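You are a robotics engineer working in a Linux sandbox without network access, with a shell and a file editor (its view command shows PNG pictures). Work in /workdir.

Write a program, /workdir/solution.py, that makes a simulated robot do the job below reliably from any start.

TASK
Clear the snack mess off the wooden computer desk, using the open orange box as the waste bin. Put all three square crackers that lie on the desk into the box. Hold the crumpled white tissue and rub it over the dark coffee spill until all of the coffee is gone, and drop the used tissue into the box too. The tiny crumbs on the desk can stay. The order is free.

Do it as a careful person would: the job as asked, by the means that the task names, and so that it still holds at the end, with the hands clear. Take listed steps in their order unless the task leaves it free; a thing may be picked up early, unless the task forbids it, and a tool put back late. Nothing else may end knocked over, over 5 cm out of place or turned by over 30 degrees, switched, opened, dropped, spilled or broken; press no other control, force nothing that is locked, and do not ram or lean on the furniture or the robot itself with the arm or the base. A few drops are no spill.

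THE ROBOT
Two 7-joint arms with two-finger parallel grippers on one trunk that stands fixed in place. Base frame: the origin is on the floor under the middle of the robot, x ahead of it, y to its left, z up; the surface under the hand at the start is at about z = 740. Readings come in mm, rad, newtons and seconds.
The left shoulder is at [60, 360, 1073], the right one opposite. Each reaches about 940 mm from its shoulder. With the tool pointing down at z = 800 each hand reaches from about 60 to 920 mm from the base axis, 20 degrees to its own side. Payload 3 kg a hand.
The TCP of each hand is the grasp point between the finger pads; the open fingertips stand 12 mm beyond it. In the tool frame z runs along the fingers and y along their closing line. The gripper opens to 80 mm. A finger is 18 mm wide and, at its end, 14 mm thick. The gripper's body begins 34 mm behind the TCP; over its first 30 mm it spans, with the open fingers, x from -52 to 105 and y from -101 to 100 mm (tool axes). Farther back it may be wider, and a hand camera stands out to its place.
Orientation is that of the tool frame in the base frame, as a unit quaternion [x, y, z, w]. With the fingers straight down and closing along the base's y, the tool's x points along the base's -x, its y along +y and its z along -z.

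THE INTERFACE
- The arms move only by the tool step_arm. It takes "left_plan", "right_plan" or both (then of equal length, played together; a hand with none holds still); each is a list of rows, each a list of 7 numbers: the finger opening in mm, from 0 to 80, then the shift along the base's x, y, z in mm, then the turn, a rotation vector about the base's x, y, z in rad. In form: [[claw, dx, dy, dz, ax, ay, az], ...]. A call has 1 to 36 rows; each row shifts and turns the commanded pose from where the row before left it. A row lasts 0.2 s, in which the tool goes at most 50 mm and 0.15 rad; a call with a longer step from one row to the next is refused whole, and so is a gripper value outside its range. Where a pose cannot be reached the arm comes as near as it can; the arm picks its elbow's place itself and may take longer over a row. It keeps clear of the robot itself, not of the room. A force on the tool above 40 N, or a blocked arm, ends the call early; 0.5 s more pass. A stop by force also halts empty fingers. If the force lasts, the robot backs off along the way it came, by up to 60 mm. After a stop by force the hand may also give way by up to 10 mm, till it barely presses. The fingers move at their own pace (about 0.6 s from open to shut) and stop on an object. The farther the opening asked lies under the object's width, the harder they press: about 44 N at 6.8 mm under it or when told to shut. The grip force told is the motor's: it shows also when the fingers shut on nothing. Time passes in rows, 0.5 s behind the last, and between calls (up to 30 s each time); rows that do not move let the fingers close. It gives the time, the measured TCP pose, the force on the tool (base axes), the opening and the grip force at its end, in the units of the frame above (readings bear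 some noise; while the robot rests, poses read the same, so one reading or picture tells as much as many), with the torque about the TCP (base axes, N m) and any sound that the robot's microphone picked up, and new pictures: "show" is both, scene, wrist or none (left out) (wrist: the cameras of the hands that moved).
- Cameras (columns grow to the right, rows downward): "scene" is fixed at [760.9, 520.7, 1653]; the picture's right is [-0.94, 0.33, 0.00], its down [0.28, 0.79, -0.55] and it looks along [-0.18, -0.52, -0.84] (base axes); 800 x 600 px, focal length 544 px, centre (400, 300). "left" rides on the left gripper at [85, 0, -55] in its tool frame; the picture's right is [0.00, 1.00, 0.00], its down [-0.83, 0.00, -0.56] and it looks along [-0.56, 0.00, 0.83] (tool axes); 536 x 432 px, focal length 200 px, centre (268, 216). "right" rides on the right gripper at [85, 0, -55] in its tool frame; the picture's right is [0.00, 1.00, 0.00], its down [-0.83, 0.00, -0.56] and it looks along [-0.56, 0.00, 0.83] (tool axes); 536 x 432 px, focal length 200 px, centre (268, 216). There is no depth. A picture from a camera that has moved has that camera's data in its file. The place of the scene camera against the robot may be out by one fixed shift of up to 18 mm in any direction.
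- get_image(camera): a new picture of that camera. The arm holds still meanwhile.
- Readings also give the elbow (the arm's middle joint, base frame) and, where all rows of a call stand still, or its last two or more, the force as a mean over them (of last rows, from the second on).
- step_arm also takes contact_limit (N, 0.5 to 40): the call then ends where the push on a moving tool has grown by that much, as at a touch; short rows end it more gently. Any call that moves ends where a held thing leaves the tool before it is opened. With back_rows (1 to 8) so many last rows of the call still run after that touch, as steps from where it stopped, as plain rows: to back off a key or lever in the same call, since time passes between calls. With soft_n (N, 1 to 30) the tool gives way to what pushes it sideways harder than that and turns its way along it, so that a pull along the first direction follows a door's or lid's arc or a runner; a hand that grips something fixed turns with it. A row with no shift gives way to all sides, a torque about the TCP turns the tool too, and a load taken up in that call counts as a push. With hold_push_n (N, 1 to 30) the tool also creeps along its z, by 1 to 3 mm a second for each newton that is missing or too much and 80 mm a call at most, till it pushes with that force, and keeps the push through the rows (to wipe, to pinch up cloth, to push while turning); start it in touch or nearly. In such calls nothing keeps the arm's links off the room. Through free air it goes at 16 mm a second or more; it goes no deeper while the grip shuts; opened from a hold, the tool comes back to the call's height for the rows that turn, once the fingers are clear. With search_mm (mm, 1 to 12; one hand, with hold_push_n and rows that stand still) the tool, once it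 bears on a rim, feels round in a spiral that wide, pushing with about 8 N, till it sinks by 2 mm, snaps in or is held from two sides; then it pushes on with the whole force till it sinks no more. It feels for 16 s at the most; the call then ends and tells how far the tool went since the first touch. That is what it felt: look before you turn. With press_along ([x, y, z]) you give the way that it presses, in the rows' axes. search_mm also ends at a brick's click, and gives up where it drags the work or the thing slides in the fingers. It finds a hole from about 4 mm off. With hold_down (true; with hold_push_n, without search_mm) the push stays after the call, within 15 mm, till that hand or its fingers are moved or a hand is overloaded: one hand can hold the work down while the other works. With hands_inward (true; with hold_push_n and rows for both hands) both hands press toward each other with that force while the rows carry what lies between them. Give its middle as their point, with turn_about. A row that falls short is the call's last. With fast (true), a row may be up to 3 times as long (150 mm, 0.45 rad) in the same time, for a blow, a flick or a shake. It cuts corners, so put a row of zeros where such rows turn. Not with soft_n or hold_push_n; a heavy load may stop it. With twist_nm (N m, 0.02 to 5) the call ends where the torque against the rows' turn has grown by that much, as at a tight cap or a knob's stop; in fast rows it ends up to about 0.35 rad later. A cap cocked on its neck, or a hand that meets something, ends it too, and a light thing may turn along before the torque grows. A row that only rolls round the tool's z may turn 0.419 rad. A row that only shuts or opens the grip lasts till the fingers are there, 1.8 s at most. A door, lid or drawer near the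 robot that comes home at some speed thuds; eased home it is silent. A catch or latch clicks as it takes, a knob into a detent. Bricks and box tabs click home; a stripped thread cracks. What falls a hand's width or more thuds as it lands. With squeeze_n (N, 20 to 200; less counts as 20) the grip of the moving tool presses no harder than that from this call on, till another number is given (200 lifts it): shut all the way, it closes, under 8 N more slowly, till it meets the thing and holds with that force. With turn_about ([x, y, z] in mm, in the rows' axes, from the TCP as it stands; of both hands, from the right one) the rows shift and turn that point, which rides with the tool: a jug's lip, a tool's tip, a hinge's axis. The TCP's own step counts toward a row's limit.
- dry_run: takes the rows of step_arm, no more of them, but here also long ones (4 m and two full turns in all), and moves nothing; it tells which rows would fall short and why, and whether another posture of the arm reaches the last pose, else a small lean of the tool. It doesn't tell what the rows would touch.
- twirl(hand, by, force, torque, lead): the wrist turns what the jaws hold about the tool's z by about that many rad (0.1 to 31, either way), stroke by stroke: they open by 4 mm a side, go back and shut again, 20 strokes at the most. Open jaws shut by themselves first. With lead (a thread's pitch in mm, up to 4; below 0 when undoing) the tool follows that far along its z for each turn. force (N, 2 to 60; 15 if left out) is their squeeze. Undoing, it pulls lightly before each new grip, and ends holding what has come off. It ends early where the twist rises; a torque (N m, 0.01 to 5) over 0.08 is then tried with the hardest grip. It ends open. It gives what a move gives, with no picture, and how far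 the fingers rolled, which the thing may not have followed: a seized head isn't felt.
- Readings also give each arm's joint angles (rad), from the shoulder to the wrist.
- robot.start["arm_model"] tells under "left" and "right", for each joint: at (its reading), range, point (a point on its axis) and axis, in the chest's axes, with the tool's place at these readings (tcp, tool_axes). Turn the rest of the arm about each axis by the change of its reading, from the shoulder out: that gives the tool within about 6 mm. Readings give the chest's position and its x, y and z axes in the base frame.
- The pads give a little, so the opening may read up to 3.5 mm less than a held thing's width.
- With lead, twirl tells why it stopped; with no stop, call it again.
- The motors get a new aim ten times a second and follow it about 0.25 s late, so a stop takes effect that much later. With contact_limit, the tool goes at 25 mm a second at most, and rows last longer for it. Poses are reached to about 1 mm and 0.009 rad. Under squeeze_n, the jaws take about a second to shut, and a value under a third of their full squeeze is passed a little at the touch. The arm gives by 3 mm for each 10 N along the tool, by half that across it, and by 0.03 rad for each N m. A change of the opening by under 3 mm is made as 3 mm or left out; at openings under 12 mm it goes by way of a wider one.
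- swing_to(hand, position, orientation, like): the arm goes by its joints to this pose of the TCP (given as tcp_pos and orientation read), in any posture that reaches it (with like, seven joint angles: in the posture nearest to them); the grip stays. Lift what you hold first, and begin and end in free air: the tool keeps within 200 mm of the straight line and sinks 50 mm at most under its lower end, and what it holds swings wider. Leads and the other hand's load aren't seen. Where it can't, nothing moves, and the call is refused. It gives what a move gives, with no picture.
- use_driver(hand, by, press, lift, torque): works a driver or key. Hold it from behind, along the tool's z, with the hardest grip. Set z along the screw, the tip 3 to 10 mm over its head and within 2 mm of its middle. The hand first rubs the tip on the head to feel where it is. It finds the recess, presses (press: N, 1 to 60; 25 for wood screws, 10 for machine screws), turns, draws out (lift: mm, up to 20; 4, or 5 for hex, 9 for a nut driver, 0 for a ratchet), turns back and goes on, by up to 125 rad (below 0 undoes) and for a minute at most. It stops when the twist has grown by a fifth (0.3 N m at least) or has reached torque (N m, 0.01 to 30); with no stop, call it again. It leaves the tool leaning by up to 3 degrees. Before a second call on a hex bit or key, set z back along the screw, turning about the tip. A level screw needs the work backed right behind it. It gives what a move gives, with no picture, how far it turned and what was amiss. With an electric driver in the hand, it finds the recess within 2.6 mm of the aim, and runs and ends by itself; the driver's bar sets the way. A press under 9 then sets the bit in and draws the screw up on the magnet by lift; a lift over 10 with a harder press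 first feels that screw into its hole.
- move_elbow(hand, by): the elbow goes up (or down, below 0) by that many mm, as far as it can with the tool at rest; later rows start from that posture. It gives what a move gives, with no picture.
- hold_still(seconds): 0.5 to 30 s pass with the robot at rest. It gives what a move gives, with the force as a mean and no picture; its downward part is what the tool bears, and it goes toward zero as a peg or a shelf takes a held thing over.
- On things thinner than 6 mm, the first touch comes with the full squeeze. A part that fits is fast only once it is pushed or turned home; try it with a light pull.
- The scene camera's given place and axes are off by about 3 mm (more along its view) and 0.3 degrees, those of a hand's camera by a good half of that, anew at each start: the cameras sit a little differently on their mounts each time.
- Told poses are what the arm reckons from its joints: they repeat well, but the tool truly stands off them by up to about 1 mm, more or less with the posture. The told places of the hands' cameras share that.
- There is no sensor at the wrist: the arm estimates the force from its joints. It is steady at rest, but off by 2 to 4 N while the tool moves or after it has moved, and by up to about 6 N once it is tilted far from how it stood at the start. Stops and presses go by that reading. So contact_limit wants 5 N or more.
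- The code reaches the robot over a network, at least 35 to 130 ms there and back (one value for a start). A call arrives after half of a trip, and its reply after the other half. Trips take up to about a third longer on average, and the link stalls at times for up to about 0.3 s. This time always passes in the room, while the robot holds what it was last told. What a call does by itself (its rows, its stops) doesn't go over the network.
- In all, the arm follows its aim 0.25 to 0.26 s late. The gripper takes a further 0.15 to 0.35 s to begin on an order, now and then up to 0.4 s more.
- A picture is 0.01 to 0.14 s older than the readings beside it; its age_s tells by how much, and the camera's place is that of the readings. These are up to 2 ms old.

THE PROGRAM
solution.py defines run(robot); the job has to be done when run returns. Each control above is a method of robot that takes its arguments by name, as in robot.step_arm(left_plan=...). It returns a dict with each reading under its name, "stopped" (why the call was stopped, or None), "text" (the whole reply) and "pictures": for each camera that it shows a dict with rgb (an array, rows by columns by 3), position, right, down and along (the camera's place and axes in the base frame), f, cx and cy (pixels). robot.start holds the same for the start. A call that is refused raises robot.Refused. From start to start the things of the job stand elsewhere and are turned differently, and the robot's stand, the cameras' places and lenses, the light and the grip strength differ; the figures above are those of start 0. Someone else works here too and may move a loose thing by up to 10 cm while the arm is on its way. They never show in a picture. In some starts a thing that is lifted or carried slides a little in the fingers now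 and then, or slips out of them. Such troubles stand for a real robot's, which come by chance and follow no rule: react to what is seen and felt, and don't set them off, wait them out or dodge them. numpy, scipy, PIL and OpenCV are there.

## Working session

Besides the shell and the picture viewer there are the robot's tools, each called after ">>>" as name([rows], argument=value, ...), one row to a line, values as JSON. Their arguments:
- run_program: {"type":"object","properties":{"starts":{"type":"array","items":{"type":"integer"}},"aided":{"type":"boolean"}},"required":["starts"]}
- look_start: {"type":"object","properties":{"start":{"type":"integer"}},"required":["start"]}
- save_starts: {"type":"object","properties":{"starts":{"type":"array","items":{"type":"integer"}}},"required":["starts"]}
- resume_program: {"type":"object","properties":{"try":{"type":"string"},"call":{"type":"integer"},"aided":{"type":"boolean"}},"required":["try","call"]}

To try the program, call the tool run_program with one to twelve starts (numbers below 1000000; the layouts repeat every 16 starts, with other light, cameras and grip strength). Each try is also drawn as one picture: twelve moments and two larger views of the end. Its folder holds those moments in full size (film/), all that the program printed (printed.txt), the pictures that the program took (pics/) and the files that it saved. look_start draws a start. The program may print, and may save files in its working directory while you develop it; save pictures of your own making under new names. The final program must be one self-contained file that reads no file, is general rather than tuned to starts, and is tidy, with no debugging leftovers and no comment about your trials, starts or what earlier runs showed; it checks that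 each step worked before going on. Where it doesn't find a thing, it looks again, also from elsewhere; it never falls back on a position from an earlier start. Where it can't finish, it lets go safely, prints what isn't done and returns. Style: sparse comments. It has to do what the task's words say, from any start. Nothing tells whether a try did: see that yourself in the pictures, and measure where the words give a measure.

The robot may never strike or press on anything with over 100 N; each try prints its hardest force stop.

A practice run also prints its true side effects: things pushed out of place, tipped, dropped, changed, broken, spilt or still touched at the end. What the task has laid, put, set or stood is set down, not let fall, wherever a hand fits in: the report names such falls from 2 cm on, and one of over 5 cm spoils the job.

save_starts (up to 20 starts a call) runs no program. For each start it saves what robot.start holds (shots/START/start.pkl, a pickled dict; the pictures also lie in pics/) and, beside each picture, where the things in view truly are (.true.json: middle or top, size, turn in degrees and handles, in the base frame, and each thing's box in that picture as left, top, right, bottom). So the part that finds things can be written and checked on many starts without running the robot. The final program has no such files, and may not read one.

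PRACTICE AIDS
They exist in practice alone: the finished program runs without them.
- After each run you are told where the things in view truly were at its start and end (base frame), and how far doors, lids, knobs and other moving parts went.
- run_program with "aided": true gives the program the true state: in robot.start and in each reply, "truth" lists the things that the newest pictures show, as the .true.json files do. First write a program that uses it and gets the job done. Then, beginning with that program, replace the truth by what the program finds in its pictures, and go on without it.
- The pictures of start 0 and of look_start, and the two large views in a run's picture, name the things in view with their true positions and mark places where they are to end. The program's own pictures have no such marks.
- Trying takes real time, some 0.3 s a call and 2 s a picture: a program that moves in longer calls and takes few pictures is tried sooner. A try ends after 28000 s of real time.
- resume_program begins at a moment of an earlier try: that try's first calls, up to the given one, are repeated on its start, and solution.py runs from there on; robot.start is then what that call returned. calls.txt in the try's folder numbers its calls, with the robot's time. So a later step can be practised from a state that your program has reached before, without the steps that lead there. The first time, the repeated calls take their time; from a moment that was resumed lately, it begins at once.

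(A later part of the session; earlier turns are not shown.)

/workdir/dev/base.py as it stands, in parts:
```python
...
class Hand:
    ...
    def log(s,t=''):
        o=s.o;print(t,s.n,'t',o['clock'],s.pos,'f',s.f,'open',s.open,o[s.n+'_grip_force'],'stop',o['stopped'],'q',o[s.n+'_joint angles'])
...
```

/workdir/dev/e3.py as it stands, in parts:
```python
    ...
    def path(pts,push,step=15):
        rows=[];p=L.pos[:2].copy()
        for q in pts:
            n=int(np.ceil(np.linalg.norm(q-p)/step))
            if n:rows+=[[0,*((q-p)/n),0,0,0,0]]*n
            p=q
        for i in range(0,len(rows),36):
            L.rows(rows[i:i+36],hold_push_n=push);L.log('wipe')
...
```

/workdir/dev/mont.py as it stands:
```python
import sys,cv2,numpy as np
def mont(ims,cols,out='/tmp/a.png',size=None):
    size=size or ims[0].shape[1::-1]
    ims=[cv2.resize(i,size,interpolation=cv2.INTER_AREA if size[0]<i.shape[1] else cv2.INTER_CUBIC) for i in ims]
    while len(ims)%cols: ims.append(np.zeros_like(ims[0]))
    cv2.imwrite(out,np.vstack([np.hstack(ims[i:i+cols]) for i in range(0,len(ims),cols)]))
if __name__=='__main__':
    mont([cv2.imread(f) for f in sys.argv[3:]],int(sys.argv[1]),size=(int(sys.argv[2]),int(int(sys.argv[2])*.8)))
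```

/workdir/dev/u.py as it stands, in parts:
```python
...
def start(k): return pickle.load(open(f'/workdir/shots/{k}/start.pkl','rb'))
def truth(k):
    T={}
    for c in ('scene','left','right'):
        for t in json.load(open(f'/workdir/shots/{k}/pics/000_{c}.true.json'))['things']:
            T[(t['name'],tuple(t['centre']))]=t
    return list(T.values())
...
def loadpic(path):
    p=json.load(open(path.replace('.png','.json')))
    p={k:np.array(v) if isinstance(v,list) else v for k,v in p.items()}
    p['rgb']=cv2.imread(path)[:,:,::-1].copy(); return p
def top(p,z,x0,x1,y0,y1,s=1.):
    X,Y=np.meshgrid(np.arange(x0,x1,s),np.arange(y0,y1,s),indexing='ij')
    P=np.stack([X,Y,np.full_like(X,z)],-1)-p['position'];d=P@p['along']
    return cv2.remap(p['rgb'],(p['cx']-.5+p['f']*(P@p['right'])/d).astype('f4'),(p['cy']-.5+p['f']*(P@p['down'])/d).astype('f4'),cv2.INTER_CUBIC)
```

View /tmp/a.png

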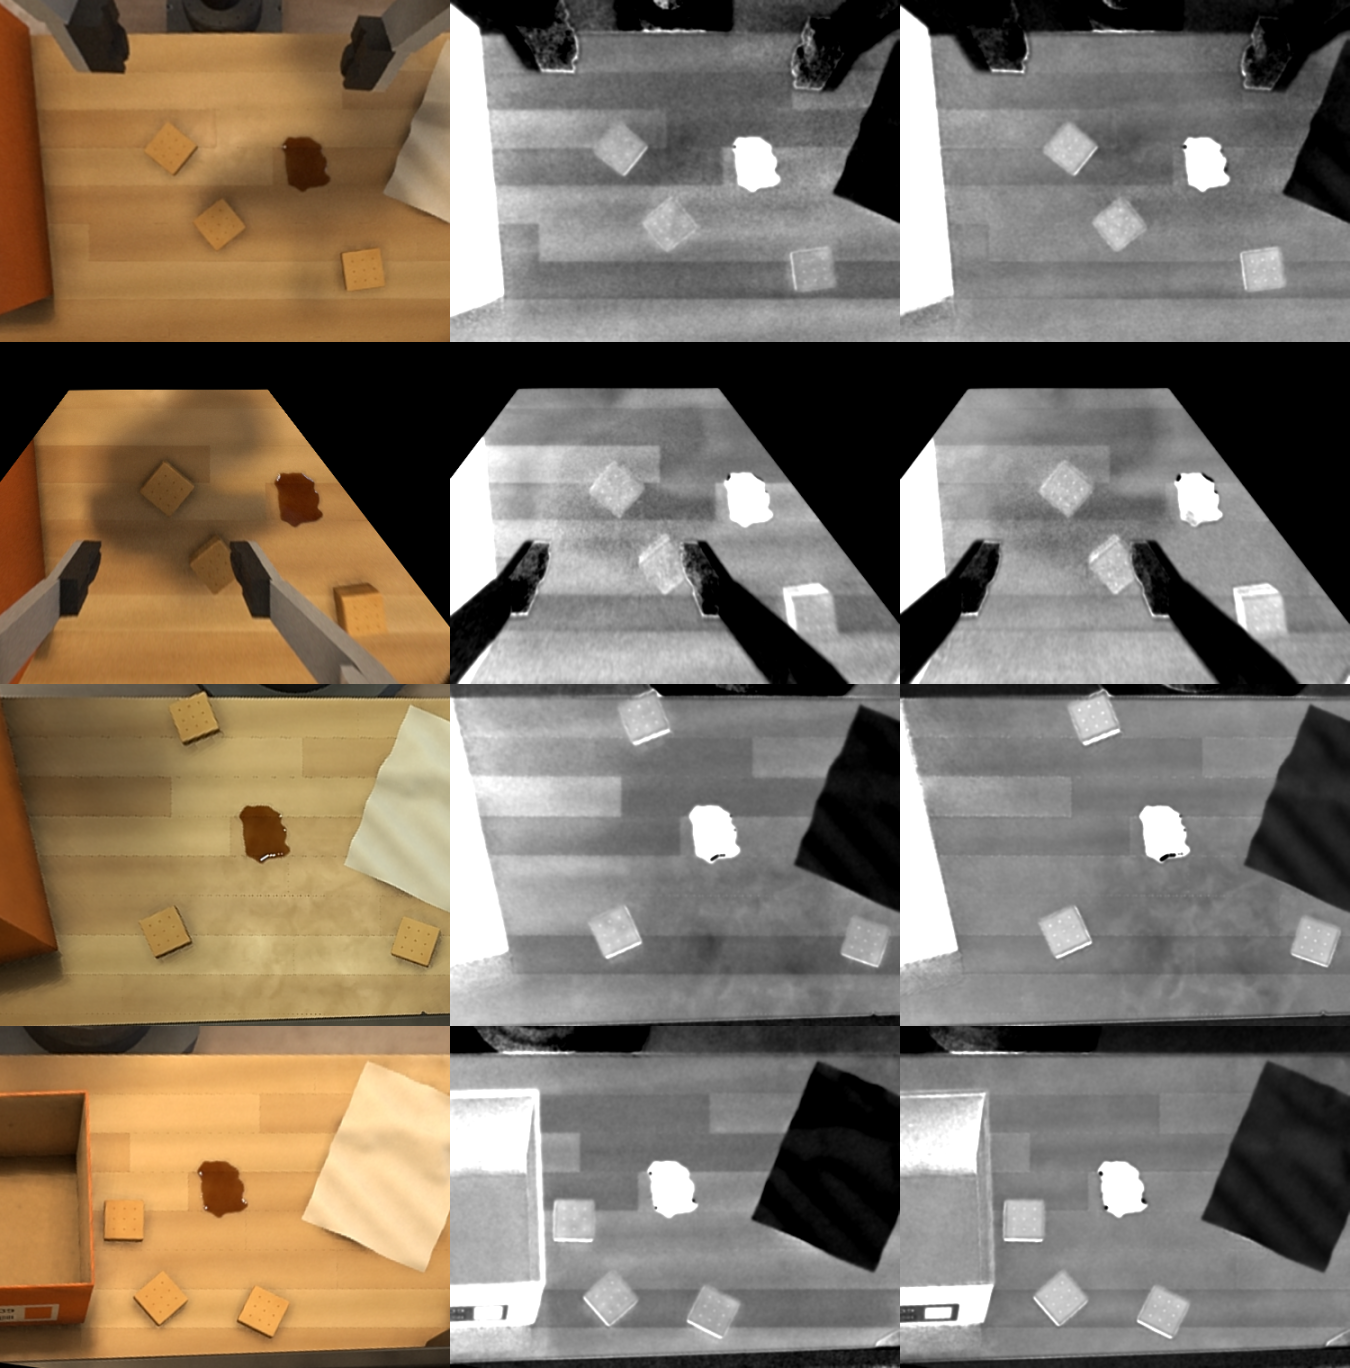

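>>> save_starts(starts=[16,17,18,19,20,21,22,23,24,25,26,27,28,29,30,31,32,33,34,35])

```text
shots/16: start.pkl, pics/000_scene.true.json, pics/000_right.true.json, pics/000_left.true.json
shots/17: start.pkl, pics/000_scene.true.json, pics/000_right.true.json, pics/000_left.true.json
shots/18: start.pkl, pics/000_scene.true.json, pics/000_right.true.json, pics/000_left.true.json
shots/19: start.pkl, pics/000_scene.true.json, pics/000_right.true.json, pics/000_left.true.json
shots/20: start.pkl, pics/000_scene.true.json, pics/000_right.true.json, pics/000_left.true.json
shots/21: start.pkl, pics/000_scene.true.json, pics/000_right.true.json, pics/000_left.true.json
shots/22: start.pkl, pics/000_scene.true.json, pics/000_right.true.json, pics/000_left.true.json
shots/23: start.pkl, pics/000_scene.true.json, pics/000_right.true.json, pics/000_left.true.json
shots/24: start.pkl, pics/000_scene.true.json, pics/000_right.true.json, pics/000_left.true.json
shots/25: start.pkl, pics/000_scene.true.json, pics/000_right.true.json, pics/000_left.true.json
shots/26: start.pkl, pics/000_scene.true.json, pics/000_right.true.json, pics/000_left.true.json
shots/27: start.pkl, pics/000_scene.true.json, pics/000_right.true.json, pics/000_left.true.json
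shots/28: start.pkl, pics/000_scene.true.json, pics/000_right.true.json, pics/000_left.true.json
shots/29: start.pkl, pics/000_scene.true.json, pics/000_right.true.json, pics/000_left.true.json
shots/30: start.pkl, pics/000_scene.true.json, pics/000_right.true.json, pics/000_left.true.json
shots/31: start.pkl, pics/000_scene.true.json, pics/000_right.true.json, pics/000_left.true.json
shots/32: start.pkl, pics/000_scene.true.json, pics/000_right.true.json, pics/000_left.true.json
shots/33: start.pkl, pics/000_scene.true.json, pics/000_right.true.json, pics/000_left.true.json
shots/34: start.pkl, pics/000_scene.true.json, pics/000_right.true.json, pics/000_left.true.json
shots/35: start.pkl, pics/000_scene.true.json, pics/000_right.true.json, pics/000_left.true.json
```

>>> save_starts(starts=[36,37,38,39,40,41,42,43,44,45,46,47])

```text
shots/36: start.pkl, pics/000_scene.true.json, pics/000_right.true.json, pics/000_left.true.json
shots/37: start.pkl, pics/000_scene.true.json, pics/000_right.true.json, pics/000_left.true.json
shots/38: start.pkl, pics/000_scene.true.json, pics/000_right.true.json, pics/000_left.true.json
shots/39: start.pkl, pics/000_scene.true.json, pics/000_right.true.json, pics/000_left.true.json
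shots/40: start.pkl, pics/000_scene.true.json, pics/000_right.true.json, pics/000_left.true.json
shots/41: start.pkl, pics/000_scene.true.json, pics/000_right.true.json, pics/000_left.true.json
shots/42: start.pkl, pics/000_scene.true.json, pics/000_right.true.json, pics/000_left.true.json
shots/43: start.pkl, pics/000_scene.true.json, pics/000_right.true.json, pics/000_left.true.json
shots/44: start.pkl, pics/000_scene.true.json, pics/000_right.true.json, pics/000_left.true.json
shots/45: start.pkl, pics/000_scene.true.json, pics/000_right.true.json, pics/000_left.true.json
shots/46: start.pkl, pics/000_scene.true.json, pics/000_right.true.json, pics/000_left.true.json
shots/47: start.pkl, pics/000_scene.true.json, pics/000_right.true.json, pics/000_left.true.json
```

```bash
cd /workdir; cat > dev/stat.py <<'E'
import sys;sys.path.insert(0,'dev')
from u import *
np.set_printoptions(precision=2,suppress=True,linewidth=200)
A={}
for k in range(48):
    s=start(k);T=truth(k)
    ti=[t for t in T if 'tissue' in t['name']][0]['centre'];bx=[t for t in T if 'box' in t['name']][0]
    for cam in('scene','left'):
        p=s['pictures'][cam]
        def col(x,y,z,r,rr=None):
            t=top(p,z,x-r,x+r,y-(rr or r),y+(rr or r),2).reshape(-1,3).astype(float);l=np.log(t+3)
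            return np.median(np.c_[l[:,0]-l[:,1],l[:,1]-l[:,2],l[:,1]],0)
        w=col(ti[0]+10,ti[1]-230,740,100)
        d=dict(tissue=col(*ti,40),coffee=col(ti[0]+10,ti[1]-205,740,12),floor=col(ti[0]-170,ti[1]-50,740,15,100))
        for t in T:
            if t['name']=='cracker' and t['centre'][0]<800:A.setdefault((cam,'cracker'),[]).append(col(*t['centre'],10)-w)
        A.setdefault((cam,'wood'),[]).append(w)
        for n,v in d.items():A.setdefault((cam,n),[]).append(v-w)
for k,v in sorted(A.items()):print(k,*np.percentile(v,[0,5,50,95,100],axis=0).T)
for k in range(16):
    a=[sorted(tuple(t['centre']) for t in truth(j) if t['name'] in('cracker','shoe box','crumpled tissue')) for j in(k,k+16,k+32)]
    print(a[0]==a[1]==a[2],end=' ')
print([start(j)['pictures']['scene']['position'] for j in (0,16,32)],[start(j)['left_tcp_pos'] for j in (0,16,32)])
E
mv dev/stat.py dev/st1.py; python3 dev/st1.py
```

```text
('left', 'coffee') [0.29 0.33 0.54 0.58 0.6 ] [0.72 0.82 1.43 1.64 1.79] [-1.36 -1.34 -1.25 -0.86 -0.79]
('left', 'cracker') [0.04 0.04 0.07 0.1  0.11] [0.14 0.15 0.18 0.21 0.22] [-0.37 -0.21 -0.    0.06  0.08]
('left', 'floor') [-0.03 -0.02  0.    0.02  0.03] [-0.22 -0.21 -0.2  -0.17 -0.16] [-0.77 -0.75 -0.58 -0.25 -0.19]
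('left', 'tissue') [-0.23 -0.16 -0.16 -0.15 -0.15] [-0.32 -0.31 -0.3  -0.28 -0.28] [0.1  0.23 0.29 0.32 0.35]
('left', 'wood') [0.26 0.28 0.3  0.34 0.38] [0.52 0.54 0.56 0.59 0.62] [4.85 4.86 4.99 5.09 5.2 ]
('scene', 'coffee') [0.03 0.13 0.46 0.55 0.56] [-0.01  0.17  1.09  1.43  1.46] [-1.31 -1.27 -1.1  -0.47 -0.12]
('scene', 'cracker') [0.04 0.05 0.07 0.1  0.13] [0.13 0.15 0.18 0.21 0.23] [-0.37 -0.28 -0.03  0.03  0.05]
('scene', 'floor') [-0.21 -0.19 -0.06 -0.01  0.  ] [-0.43 -0.4  -0.28 -0.17 -0.16] [-1.26 -1.11 -0.46 -0.22 -0.17]
('scene', 'tissue') [-0.18 -0.15 -0.14 -0.12 -0.12] [-0.29 -0.29 -0.26 -0.23 -0.22] [0.05 0.13 0.23 0.28 0.29]
('scene', 'wood') [0.16 0.23 0.28 0.32 0.34] [0.43 0.47 0.53 0.58 0.61] [4.8  4.89 5.02 5.16 5.26]
True True True True True True True True True True True True True True True True [array([ 760.9,  520.7, 1653. ]), array([ 817.7,  660.5, 1558.2]), array([1146.5,  121.6, 1658.9])] [[449.4, 315.3, 1095.0], [544.9, 412.4, 1137.8], [420.9, 309.1, 1099.6]]
```

```bash
cd /workdir; cat > dev/p1_geom.py <<'E'
"""Clear the desk: crackers into the box, wipe up the coffee, tissue into the box.

The right hand serves the box. The left hand wipes, and sets whatever the right
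hand cannot reach down in the middle of the desk. Lengths are mm, angles rad.
"""
import itertools
from typing import NamedTuple

import cv2
import numpy as np
from scipy import ndimage, optimize
from scipy.spatial.transform import Rotation

DESK_Z = 740.0
FREE_DEPTH = 440.0  # from the desk's front edge to just before the monitor
WORK_AREA = (480.0, 1060.0, -480.0, 640.0)
CRACKERS = 3
CRACKER_SIZE = np.array([44.0, 44.0, 8.0])
BOX_SIZE = np.array([311.0, 191.0, 116.0])
BOX_WALL = 3.0
RIM_Z = DESK_Z + BOX_SIZE[2]
TRAVEL_Z = RIM_Z + 40.0
FINGERTIP = 12.0
FINGER_HALF_WIDTH = 9.0
WRIST_REACH, WRIST_BACK, WRIST_OFFSET = 719.0, 207.0, 88.0


class Trouble(Exception):
    """A step did not work; the hand must be freed and the desk looked at anew."""


def unit(angle):
    return np.array([np.cos(angle), np.sin(angle)])


def bearing(vector):
    return float(np.arctan2(vector[1], vector[0]))


def wrap(angle, period=2 * np.pi):
    return (angle + period / 2) % period - period / 2


def apart(a, b):
    return float(np.hypot(a[0] - b[0], a[1] - b[1]))


def about_z(angle):
    c, s = np.cos(angle), np.sin(angle)
    return np.array([[c, -s, 0.0], [s, c, 0.0], [0.0, 0.0, 1.0]])


def leaning(lean):
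    return Rotation.from_rotvec([lean[1], -lean[0], 0.0]).as_matrix()


class Pose(NamedTuple):
    """Fingers down, turned by yaw, then leant by |lean| so that they point along lean."""
    pos: np.ndarray
    yaw: float = 0.0
    lean: np.ndarray = np.zeros(2)

    @property
    def axes(self):
        return leaning(self.lean) @ about_z(self.yaw) @ np.diag([-1.0, 1.0, -1.0])

    def at_height(self, z):
        return self._replace(pos=np.array([self.pos[0], self.pos[1], z]))

    def over(self, xy):
        return self._replace(pos=np.array([xy[0], xy[1], self.pos[2]]))


class Block:
    """A cuboid."""

    def __init__(self, centre, size, axes=np.eye(3)):
        self.centre = np.array(centre, float)
        self.half = np.array(size, float) / 2
        self.axes = axes

    @classmethod
    def standing(cls, x, y, yaw, size, base=DESK_Z):
        return cls([x, y, base + size[2] / 2], size, about_z(yaw))

    @classmethod
    def spanning(cls, *spans):
        return cls(np.mean(spans, axis=1), np.ptp(spans, axis=1))

    @property
    def yaw(self):
        return bearing(self.axes[:, 0])

    def placed(self, pos, axes):
        return Block(pos + axes @ self.centre, 2 * self.half, axes @ self.axes)

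    def local(self, points):
        return (points - self.centre) @ self.axes

    def distance(self, points):
        return np.linalg.norm(np.maximum(np.abs(self.local(points)) - self.half, 0), axis=-1)

    def hides(self, eye, points, margin):
        start = self.local(eye)
        step = self.local(points) - start + 1e-9
        a, b = (-self.half - margin - start) / step, (self.half + margin - start) / step
        enter, leave = np.minimum(a, b).max(axis=-1), np.maximum(a, b).min(axis=-1)
        return (enter < leave) & (enter < 1) & (leave > 0)

    def outline(self, spacing=12.0):
        """Points round its two z faces."""
        x, y = (np.linspace(-h, h, int(2 * h / spacing) + 2) for h in self.half[:2])
        ring = [(a, b) for a in x for b in y[[0, -1]]] + [(a, b) for a in x[[0, -1]] for b in y[1:-1]]
        points = np.array([(a, b, z) for a, b in ring for z in (-self.half[2], self.half[2])])
        return points @ self.axes.T + self.centre


HAND_BODY = [Block.spanning((-23, 23), (-103, 103), (-105, -34)),
             Block.spanning((-53, -28), (-17, 17), (-80, -44)),
             Block.spanning((72, 95), (-13, 13), (-95, -49)),
             Block.spanning((95, 107), (-13, 13), (-80, -55)),
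             Block.spanning((-32, 32), (-92, 92), (-145, -105)),
             Block.spanning((-45, 45), (-45, 45), (-160, -105))]
HAND_POINTS = np.vstack([block.outline() for block in HAND_BODY])


def finger_blocks(opening):
    gap = opening / 2
    return [Block.spanning((-10, 10), side * np.array(y), z) for side in (1, -1)
            for y, z in (((gap, gap + 15), (-10, FINGERTIP)), ((gap + 3, gap + 28), (-34, -10)))]


def touch_height(tilt):
    """TCP height at which the fingertips meet the desk."""
    return DESK_Z + FINGERTIP * np.cos(tilt) + FINGER_HALF_WIDTH * abs(np.sin(tilt))


E
cat > dev/p2_see.py <<'E'
class Grid:
    """A level plane sampled in square cells; rows run along x, columns along y."""

    def __init__(self, area, z, cell):
        self.origin, self.cell = np.array([area[0], area[2]], float), cell
        x = area[0] + cell * np.arange(round((area[1] - area[0]) / cell))
        y = area[2] + cell * np.arange(round((area[3] - area[2]) / cell))
        self.points = np.stack(np.meshgrid(x, y, [z], indexing="ij"), axis=-1)[:, :, 0]

    @classmethod
    def around(cls, centre, radius, z, cell):
        return cls((centre[0] - radius, centre[0] + radius,
                    centre[1] - radius, centre[1] + radius), z, cell)

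    def read(self, field, points):
        index = (np.asarray(points)[..., :2] - self.origin) / self.cell
        values = ndimage.map_coordinates(field, index.reshape(-1, 2).T, order=1, mode="nearest")
        return values.reshape(index.shape[:-1])

    def kernel(self, radius, yaw):
        """Coordinates of a filter's cells along and across the direction yaw."""
        n = int(radius / self.cell)
        x, y = np.mgrid[-n:n + 1, -n:n + 1] * self.cell
        return x * np.cos(yaw) + y * np.sin(yaw), y * np.cos(yaw) - x * np.sin(yaw)

    def blobs(self, mask, thinnest):
        """Connected parts of a mask, largest first."""
        size = int(thinnest / self.cell) | 1
        disc = cv2.getStructuringElement(cv2.MORPH_ELLIPSE, (size, size))
        labels, count = ndimage.label(cv2.morphologyEx(mask.astype(np.uint8), cv2.MORPH_OPEN, disc))
        return sorted((labels == i + 1 for i in range(count)), key=np.sum, reverse=True)

    def area(self, mask):
        return float(mask.sum() * self.cell ** 2)


def correlate(field, kernel):
    kernel = (kernel / kernel.sum()).astype(np.float32)
    return cv2.filter2D(field.astype(np.float32), -1, kernel, borderType=cv2.BORDER_CONSTANT)


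def side_points(pose, halves, offset):
    """Points along the four sides of a rectangle; halves holds each side's distance."""
    sides = []
    for i in range(4):
        normal, along = unit(pose[2] + i * np.pi / 2), unit(pose[2] + (i + 1) * np.pi / 2)
        run = np.linspace(-0.85, 0.85, 40)[:, None] * halves[(i + 1) % 4] * along
        sides.append(pose[:2] + (halves[i] + offset) * normal + run)
    return np.array(sides)


def best_fit(score, pose, shift, turn):
    simplex = np.vstack([pose, pose + np.diag([shift, shift, turn])])
    return optimize.minimize(lambda p: -score(p), pose, method="Nelder-Mead",
                             options=dict(initial_simplex=simplex, xatol=0.02, fatol=1e-4)).x


class View:
    """A picture as log colour ratios (red/green, yellow/blue, brightness) relative to the wood."""

    def __init__(self, picture, own_parts=()):
        self.picture, self.own_parts = picture, own_parts
        self.eye = np.array(picture["position"], float)
        self.axes = np.array([picture[key] for key in ("right", "down", "along")], float).T
        smooth = cv2.GaussianBlur(picture["rgb"].astype(np.float32), (0, 0), 0.7)
        red, green, blue = cv2.split(np.log(smooth + 3))
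        self.colour = cv2.merge([red - green, green - blue, green])
        red, yellow, light, seen = self.sample(Grid(WORK_AREA, DESK_Z, 6).points, np.inf)
        wood = seen & (red > 0.1) & (red < 0.45) & (yellow > 0.38) & (yellow < 0.72) & (light > 3.8)
        if wood.sum() < 100:
            raise Trouble("the desk is not in view")
        self.colour -= [np.median(channel[wood]) for channel in (red, yellow, light)]

    def pixel_size(self, points):
        """Size of a pixel on a level plane at these points."""
        ray = points - self.eye
        depth = np.maximum(ray @ self.axes[:, 2], 1.0)
        return np.sqrt(depth ** 3 / np.maximum(-ray[..., 2], 1.0)) / self.picture["f"]

    def sample(self, points, coarsest=4.0, box=None):
        """The three colour ratios at a 2D array of points, and whether each point is in sight."""
        picture = self.picture
        local = (points - self.eye) @ self.axes
        depth = np.maximum(local[..., 2], 1.0)
        u = (picture["cx"] - 0.5 + picture["f"] * local[..., 0] / depth).astype(np.float32)
        v = (picture["cy"] - 0.5 + picture["f"] * local[..., 1] / depth).astype(np.float32)
        rows, columns = self.colour.shape[:2]
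        seen = (local[..., 2] > 1) & (u > 1) & (u < columns - 2) & (v > 1) & (v < rows - 2)
        seen &= self.pixel_size(points) < coarsest
        for block in self.own_parts:
            seen[seen] = ~block.hides(self.eye, points[seen], 1.5)
        if box is not None:
            seen[seen] = ~box.hides(self.eye, points[seen], 4.0)
        values = cv2.remap(self.colour, u.clip(0, columns), v.clip(0, rows), cv2.INTER_LINEAR)
        return values[..., 0], values[..., 1], values[..., 2], seen


class Desk:
    """The desk top as the hull of the wood in a wide view."""

    def __init__(self, views, box):
        self.grid = Grid(WORK_AREA, DESK_Z, 4)
        wood = np.zeros(self.grid.points.shape[:2], bool)
        for view in views:
            red, yellow, light, seen = view.sample(self.grid.points, 6.0, box)
            wood |= seen & (np.abs(red) < 0.15) & (yellow > -0.1) & (yellow < 0.3) & (light > -1.0)
        parts = self.grid.blobs(wood, 24)
        if not parts:
            raise Trouble("the desk top was not found")
        hull = cv2.convexHull(np.argwhere(parts[0])[:, ::-1].astype(np.int32))
        top = cv2.fillConvexPoly(np.zeros(wood.shape, np.uint8), hull, 1)
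        self.inset = ndimage.distance_transform_edt(top) * self.grid.cell
        self.front = self.grid.points[top > 0][:, 0].min()

        red, yellow, light, seen = views[0].sample(self.grid.points, 8.0, box)
        dark = seen & (self.inset > 20) & (light < -1.1) & (yellow < -0.1)
        dark = ndimage.binary_opening(dark, np.ones((2, 2)))
        self.room = ndimage.distance_transform_edt(~dark) * self.grid.cell if dark.any() else dark + 1e3

    def margin(self, points):
        return self.grid.read(self.inset, points)

    def clutter_distance(self, points):
        return self.grid.read(self.room, points)


def find_box(view):
    """The box from its orange rim, or None."""
    grid = Grid((WORK_AREA[0], WORK_AREA[1], WORK_AREA[2] - 60, 240), RIM_Z, 2)
    red, _, light, seen = view.sample(grid.points, 5.0)
    orange = np.clip((red - 0.12) / 0.35, 0, 1) * (seen & (light > -1.8))
    wide = cv2.dilate(orange, np.ones((3, 3)))[::2, ::2]
    coarse = Grid((WORK_AREA[0], WORK_AREA[1], WORK_AREA[2] - 60, 240), RIM_Z, 4)
    half = BOX_SIZE[:2] / 2 - BOX_WALL / 2
    best = (0.0, None)
    for yaw in np.radians(np.arange(0, 180, 2)):
        along, across = coarse.kernel(190, yaw)
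        outside = np.maximum(np.abs(along) - half[0], np.abs(across) - half[1])
        match = correlate(wide, np.abs(outside) < 2.5) - correlate(wide, np.abs(outside + 11) < 2.5)
        cell = np.unravel_index(match.argmax(), match.shape)
        if match[cell] > best[0]:
            best = (match[cell], np.array([*coarse.points[cell][:2], yaw]))
    pose, halves = best[1], np.tile(half, 2)
    if pose is None:
        return None
    for blur in (1.5, 0.5):
        field = cv2.GaussianBlur(orange, (0, 0), blur)

        def contrast(p):
            return (grid.read(field, side_points(p, halves, 0.0))
                    - grid.read(field, side_points(p, halves, -3.0 - 3 * blur)))
        pose = best_fit(lambda p: contrast(p).mean(), pose, 2.0, 0.01)
    found = (contrast(pose) > 0.12).sum(axis=1)
    in_sight = (grid.read(seen.astype(float), side_points(pose, halves, 0.0)) > 0.99).sum(axis=1)
    if (found >= 8).sum() < 3 or found.sum() < 0.6 * in_sight.sum():
        return None
    return Block.standing(*pose, BOX_SIZE)


def find_squares(view, grid, field, usable, threshold):
    """Poses of the cracker-sized squares that stand out in a field."""
    half = CRACKER_SIZE[0] / 2
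    field = (field * usable).astype(np.float32)

    def mean(kernel):
        cover = correlate(usable, kernel)
        return correlate(field, kernel) / np.maximum(cover, 0.2), cover

    yaws, matches = np.radians(np.arange(0, 90, 10)), []
    for yaw in yaws:
        a, b = grid.kernel(42, yaw)
        corners = [mean((np.abs(a - i * half / 2) < half / 2 - 1) & (np.abs(b - j * half / 2) < half / 2 - 1))
                   for i in (1, -1) for j in (1, -1)]
        inside, cover = np.array(corners).swapaxes(0, 1)
        strips = np.sort([mean((np.abs(n - half - 8) < 4) & (np.abs(t) < half - 2))[0]
                          for n, t in ((a, b), (-a, b), (b, a), (-b, a))], axis=0)
        match = (inside.min(axis=0) + inside.mean(axis=0)) / 2 - 0.65 * strips[2] - 0.35 * strips[3]
        matches.append(match * (cover.min(axis=0) > 0.6))
    score, poses = np.max(matches, axis=0), []
    smooth = cv2.GaussianBlur(field, (0, 0), 0.8)
    while score.max() > threshold:
        cell = np.unravel_index(score.argmax(), score.shape)
        spot = grid.points[cell]
        slant = (view.eye - spot)[:2] / (view.eye - spot)[2] * CRACKER_SIZE[2] / 2

        def edges(p):
            halves = [half + abs(unit(p[2] + i * np.pi / 2) @ slant) for i in range(4)]
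            return (grid.read(smooth, side_points(p, halves, -2.5))
                    - grid.read(smooth, side_points(p, halves, 2.5))).mean()
        start = max((np.array([*spot[:2], yaw]) for yaw in yaws), key=edges)
        poses.append(best_fit(edges, start, 2.0, 0.08))
        score[np.linalg.norm(grid.points - spot, axis=-1) < 40] = 0
    return poses


def find_crackers(view, desk, box):
    """Crackers are a little yellower than any plank."""
    grid = Grid(WORK_AREA, DESK_Z + CRACKER_SIZE[2] / 2, 2)
    red, yellow, light, seen = view.sample(grid.points, box=box)
    stained = ndimage.binary_dilation((red > 0.3) | (yellow > 0.62), iterations=1)
    usable = seen & ~stained & (light > -1.8) & (yellow > -0.16) & (desk.margin(grid.points) > 0)
    field = np.clip(yellow - 0.4 * red, -0.04, 0.2)
    return [Block.standing(*pose, CRACKER_SIZE) for pose in find_squares(view, grid, field, usable, 0.07)]


def find_coffee(view, desk, box):
    """Points of the spill, or None."""
    grid = Grid(WORK_AREA, DESK_Z, 2)
    red, yellow, light, seen = view.sample(grid.points, box=box)
    mask = seen & (red > 0.17) & (yellow > 0.45) & (light < -0.4) & (desk.margin(grid.points) > 4)
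    mask &= box.distance(grid.points) > 12
    for blob in grid.blobs(mask, 10):
        if 300 < grid.area(blob) < 12000:
            return grid.points[blob][:, :2]
    return None


def find_tissue(view, desk, box):
    """Points of the tissue on the desk, or None."""
    grid = Grid(WORK_AREA, DESK_Z + 6, 3)
    red, yellow, light, seen = view.sample(grid.points, 5.0, box)
    mask = seen & (red + yellow < -0.2) & (light > -0.8) & (desk.margin(grid.points) > 8)
    mask &= desk.clutter_distance(grid.points) > 0
    for blob in grid.blobs(mask, 20):
        points = grid.points[blob][:, :2]
        if 4000 < grid.area(blob) < 38000 and points[:, 1].mean() > box.centre[1]:
            return points
    return None


E
cat > dev/t_see.py <<'E'
import sys,time;sys.path.insert(0,'dev')
from u import *
exec(open('dev/p1_geom.py').read()+open('dev/p2_see.py').read())
np.set_printoptions(precision=1,suppress=True,linewidth=200)
def own(s,h):
    p=np.array(s[h+'_tcp_pos']);A=Rotation.from_quat(s[h+'_orientation']).as_matrix()
    return [b.placed(p,A) for b in HAND_BODY[:1]+finger_blocks(s[h+'_opening'])]
for k in range(int(sys.argv[1]),int(sys.argv[2])):
    s=start(k);T=truth(k);t0=time.time()
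    V={c:View(s['pictures'][c],own(s,c) if c!='scene' else ()) for c in('left','right','scene')}
    b=[t for t in T if 'box' in t['name']][0];tb=Block.standing(*b['centre'][:2],np.radians(b['yaw']),BOX_SIZE)
    ti=[t for t in T if 'tissue' in t['name']][0]['centre']
    desk=Desk([V['left'],V['right']],tb);o=f'{k} front {desk.front-ti[0]:.0f}'
    for c,v in V.items():
        f=find_box(v);o+=f' | {c[0]} box '+('--' if f is None else '%.0f/%.1f'%(apart(f.centre,tb.centre),np.degrees(wrap(f.yaw-tb.yaw,np.pi))))
        o+=' cr'
        for q in find_crackers(v,desk,tb):
            t=min((t for t in T if t['name']=='cracker'),key=lambda t:apart(t['centre'],q.centre))
            d=apart(t['centre'],q.centre)
            o+=' %.0f/%.0f'%(d,np.degrees(wrap(q.yaw-np.radians(t['yaw']),np.pi/2))) if d<30 else f' FALSE{q.centre[:2]}'
        if c!='right':
            f=find_coffee(v,desk,tb);o+=' cof '+('--' if f is None else '%.0f'%apart(f.mean(0),(ti[0]+12,ti[1]-205)))
            f=find_tissue(v,desk,tb);o+=' tis '+('--' if f is None else '%.0f'%apart(f.mean(0),ti))
    print(o,'%.1fs'%(time.time()-t0))
E
python3 dev/t_see.py 0 24
```

```text
0 front -140 | l box -- cr 2/1 3/-0 3/-0 cof 19 tis 1 | r box -- cr 4/0 3/-2 3/-3 | s box -- cr 13/1 13/0 14/-0 cof 12 tis 15 6.4s
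1 front -138 | l box -- cr 3/3 3/-2 2/-1 cof 17 tis 1 | r box -- cr 3/8 5/-1 3/-0 | s box 9/0.1 cr 10/-1 10/-0 12/0 cof 10 tis 9 5.7s
2 front -136 | l box -- cr 4/0 4/2 7/5 cof 20 tis 2 | r box -- cr 1/1 1/0 3/-0 | s box 6/-0.2 cr 9/1 10/0 12/2 cof 6 tis 10 5.4s
3 front -136 | l box -- cr 4/0 4/1 1/-0 cof 19 tis 3 | r box -- cr 1/1 2/0 2/-2 | s box 12/0.4 cr 10/-0 11/0 10/-1 cof 22 tis 11 5.2s
4 front -132 | l box -- cr 2/-1 4/3 3/-0 cof 20 tis 1 | r box -- cr 2/-1 2/-1 3/1 | s box -- cr 7/-0 7/0 6/-0 cof 11 tis 14 5.1s
5 front -136 | l box -- cr 2/0 3/-1 4/-2 cof 15 tis 4 | r box -- cr 1/-0 1/-0 3/-1 | s box -- cr 12/1 12/0 17/0 cof 21 tis 13 5.4s
6 front -144 | l box -- cr 7/0 8/-0 9/0 cof 14 tis 8 | r box -- cr 0/-1 0/0 1/-3 | s box 7/0.3 cr 5/0 4/-0 4/0 cof 19 tis 3 5.4s
7 front -136 | l box -- cr 3/-1 3/-1 2/0 cof 20 tis 1 | r box -- cr 1/-1 3/0 2/1 | s box -- cr 7/0 7/-0 6/1 cof 26 tis 2 5.3s
8 front -132 | l box -- cr 2/0 2/2 2/-0 cof 18 tis 2 | r box -- cr 5/-0 4/0 7/2 | s box 4/-0.4 cr 6/0 5/1 6/-0 cof 13 tis 6 5.5s
9 front -140 | l box -- cr 2/-1 4/-1 3/2 cof 21 tis 3 | r box -- cr 3/1 2/-3 5/0 FALSE[940.6 427.6] | s box -- cr 8/-1 11/0 11/-0 cof 27 tis 10 5.9s
10 front -132 | l box -- cr 2/-0 2/1 1/-1 cof 16 tis 2 | r box -- cr 1/-0 2/-0 1/-1 | s box -- cr 8/-1 7/0 7/-1 cof 12 tis 9 6.0s
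11 front -148 | l box -- cr 3/2 4/-1 cof 16 tis 4 | r box -- cr 2/-0 2/1 5/-1 | s box -- cr 20/-1 17/0 16/1 cof 15 tis 16 5.8s
12 front -136 | l box -- cr 1/0 0/-0 0/-0 cof 16 tis 2 | r box -- cr 2/2 3/-1 2/-1 | s box 7/0.1 cr 11/1 17/1 11/1 FALSE[973.3 -84.5] cof 9 tis 11 6.1s
13 front -132 | l box -- cr 5/-2 3/-0 5/1 cof 20 tis 4 | r box -- cr 4/-1 5/2 3/1 | s box -- cr 14/0 13/-1 16/-0 cof 32 tis 260 6.0s
14 front -152 | l box -- cr 1/-0 1/1 2/-2 cof 15 tis 3 | r box -- cr 1/-1 2/-0 1/0 | s box -- cr 7/-0 6/0 7/-0 cof 16 tis 8 6.1s
15 front -140 | l box -- cr 3/1 3/1 2/0 cof 17 tis 4 | r box -- cr 2/0 2/-0 | s box 8/-0.0 cr 9/1 9/0 9/-0 cof 22 tis 9 6.0s
16 front -132 | l box -- cr 4/1 3/-1 3/0 cof 15 tis 3 | r box -- cr 2/0 2/-1 3/0 | s box -- cr 14/-0 13/-1 14/-1 cof 16 tis 12 5.6s
17 front -154 | l box -- cr 3/1 2/4 5/-0 cof 13 tis 5 | r box -- cr 5/-1 6/-0 5/2 | s box -- cr 19/-0 13/-2 27/21 cof 20 tis 13 6.0s
18 front -140 | l box -- cr 3/0 2/-0 4/2 cof 18 tis 1 | r box -- cr 5/1 4/-0 3/1 | s box 16/-0.6 cr 17/0 19/0 20/1 cof 14 tis 17 5.9s
19 front -140 | l box -- cr 2/3 3/1 4/-1 cof 16 tis 4 | r box -- cr 6/-0 8/-1 9/-0 | s box 3/0.6 cr 6/-0 7/-0 8/-0 cof 11 tis 13 6.0s
20 front -140 | l box -- cr 2/-1 2/1 2/0 cof 15 tis 2 | r box -- cr 2/-1 3/0 3/1 | s box 6/-0.0 cr 7/-1 7/1 7/0 cof 14 tis 9 6.0s
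21 front -140 | l box -- cr 1/-2 1/-1 1/-2 cof 16 tis 2 | r box -- cr 0/-0 1/0 1/-1 | s box -- cr 11/0 14/1 13/1 cof 17 tis 19 6.1s
22 front -136 | l box -- cr 2/0 2/1 1/0 cof 17 tis 2 | r box -- cr 3/-0 2/-0 2/-0 | s box 19/0.2 cr 14/-0 16/1 16/-3 cof 14 tis 14 6.1s
23 front -140 | l box -- cr 0/-1 1/0 2/1 cof 16 tis 2 | r box -- cr 4/1 6/-2 7/-0 | s box 3/-0.9 cr 2/0 4/41 3/-1 cof 21 tis 6 6.2s
```

```bash
cd /workdir; cat > dev/t2.py <<'E'
import sys,time;sys.path.insert(0,'dev')
from u import *
from mont import mont
exec(open('dev/p1_geom.py').read()+open('dev/p2_see.py').read())
ims=[]
for p in [loadpic('runs/002_start0/pics/009_right.png'),start(7)['pictures']['right'],start(3)['pictures']['right'],start(10)['pictures']['scene']]:
    v=View(p);g=Grid((560,960,-400,-30),RIM_Z,1);r,y,l,s=v.sample(g.points)
    ims.append(cv2.cvtColor(np.clip(r*400+60,0,255).astype('u1'),cv2.COLOR_GRAY2BGR))
    ims.append(cv2.cvtColor(np.clip(l*100+180,0,255).astype('u1'),cv2.COLOR_GRAY2BGR))
mont(ims[::2]+ims[1::2],4)
E
python3 dev/t2.py
```

```text
(no output)
```

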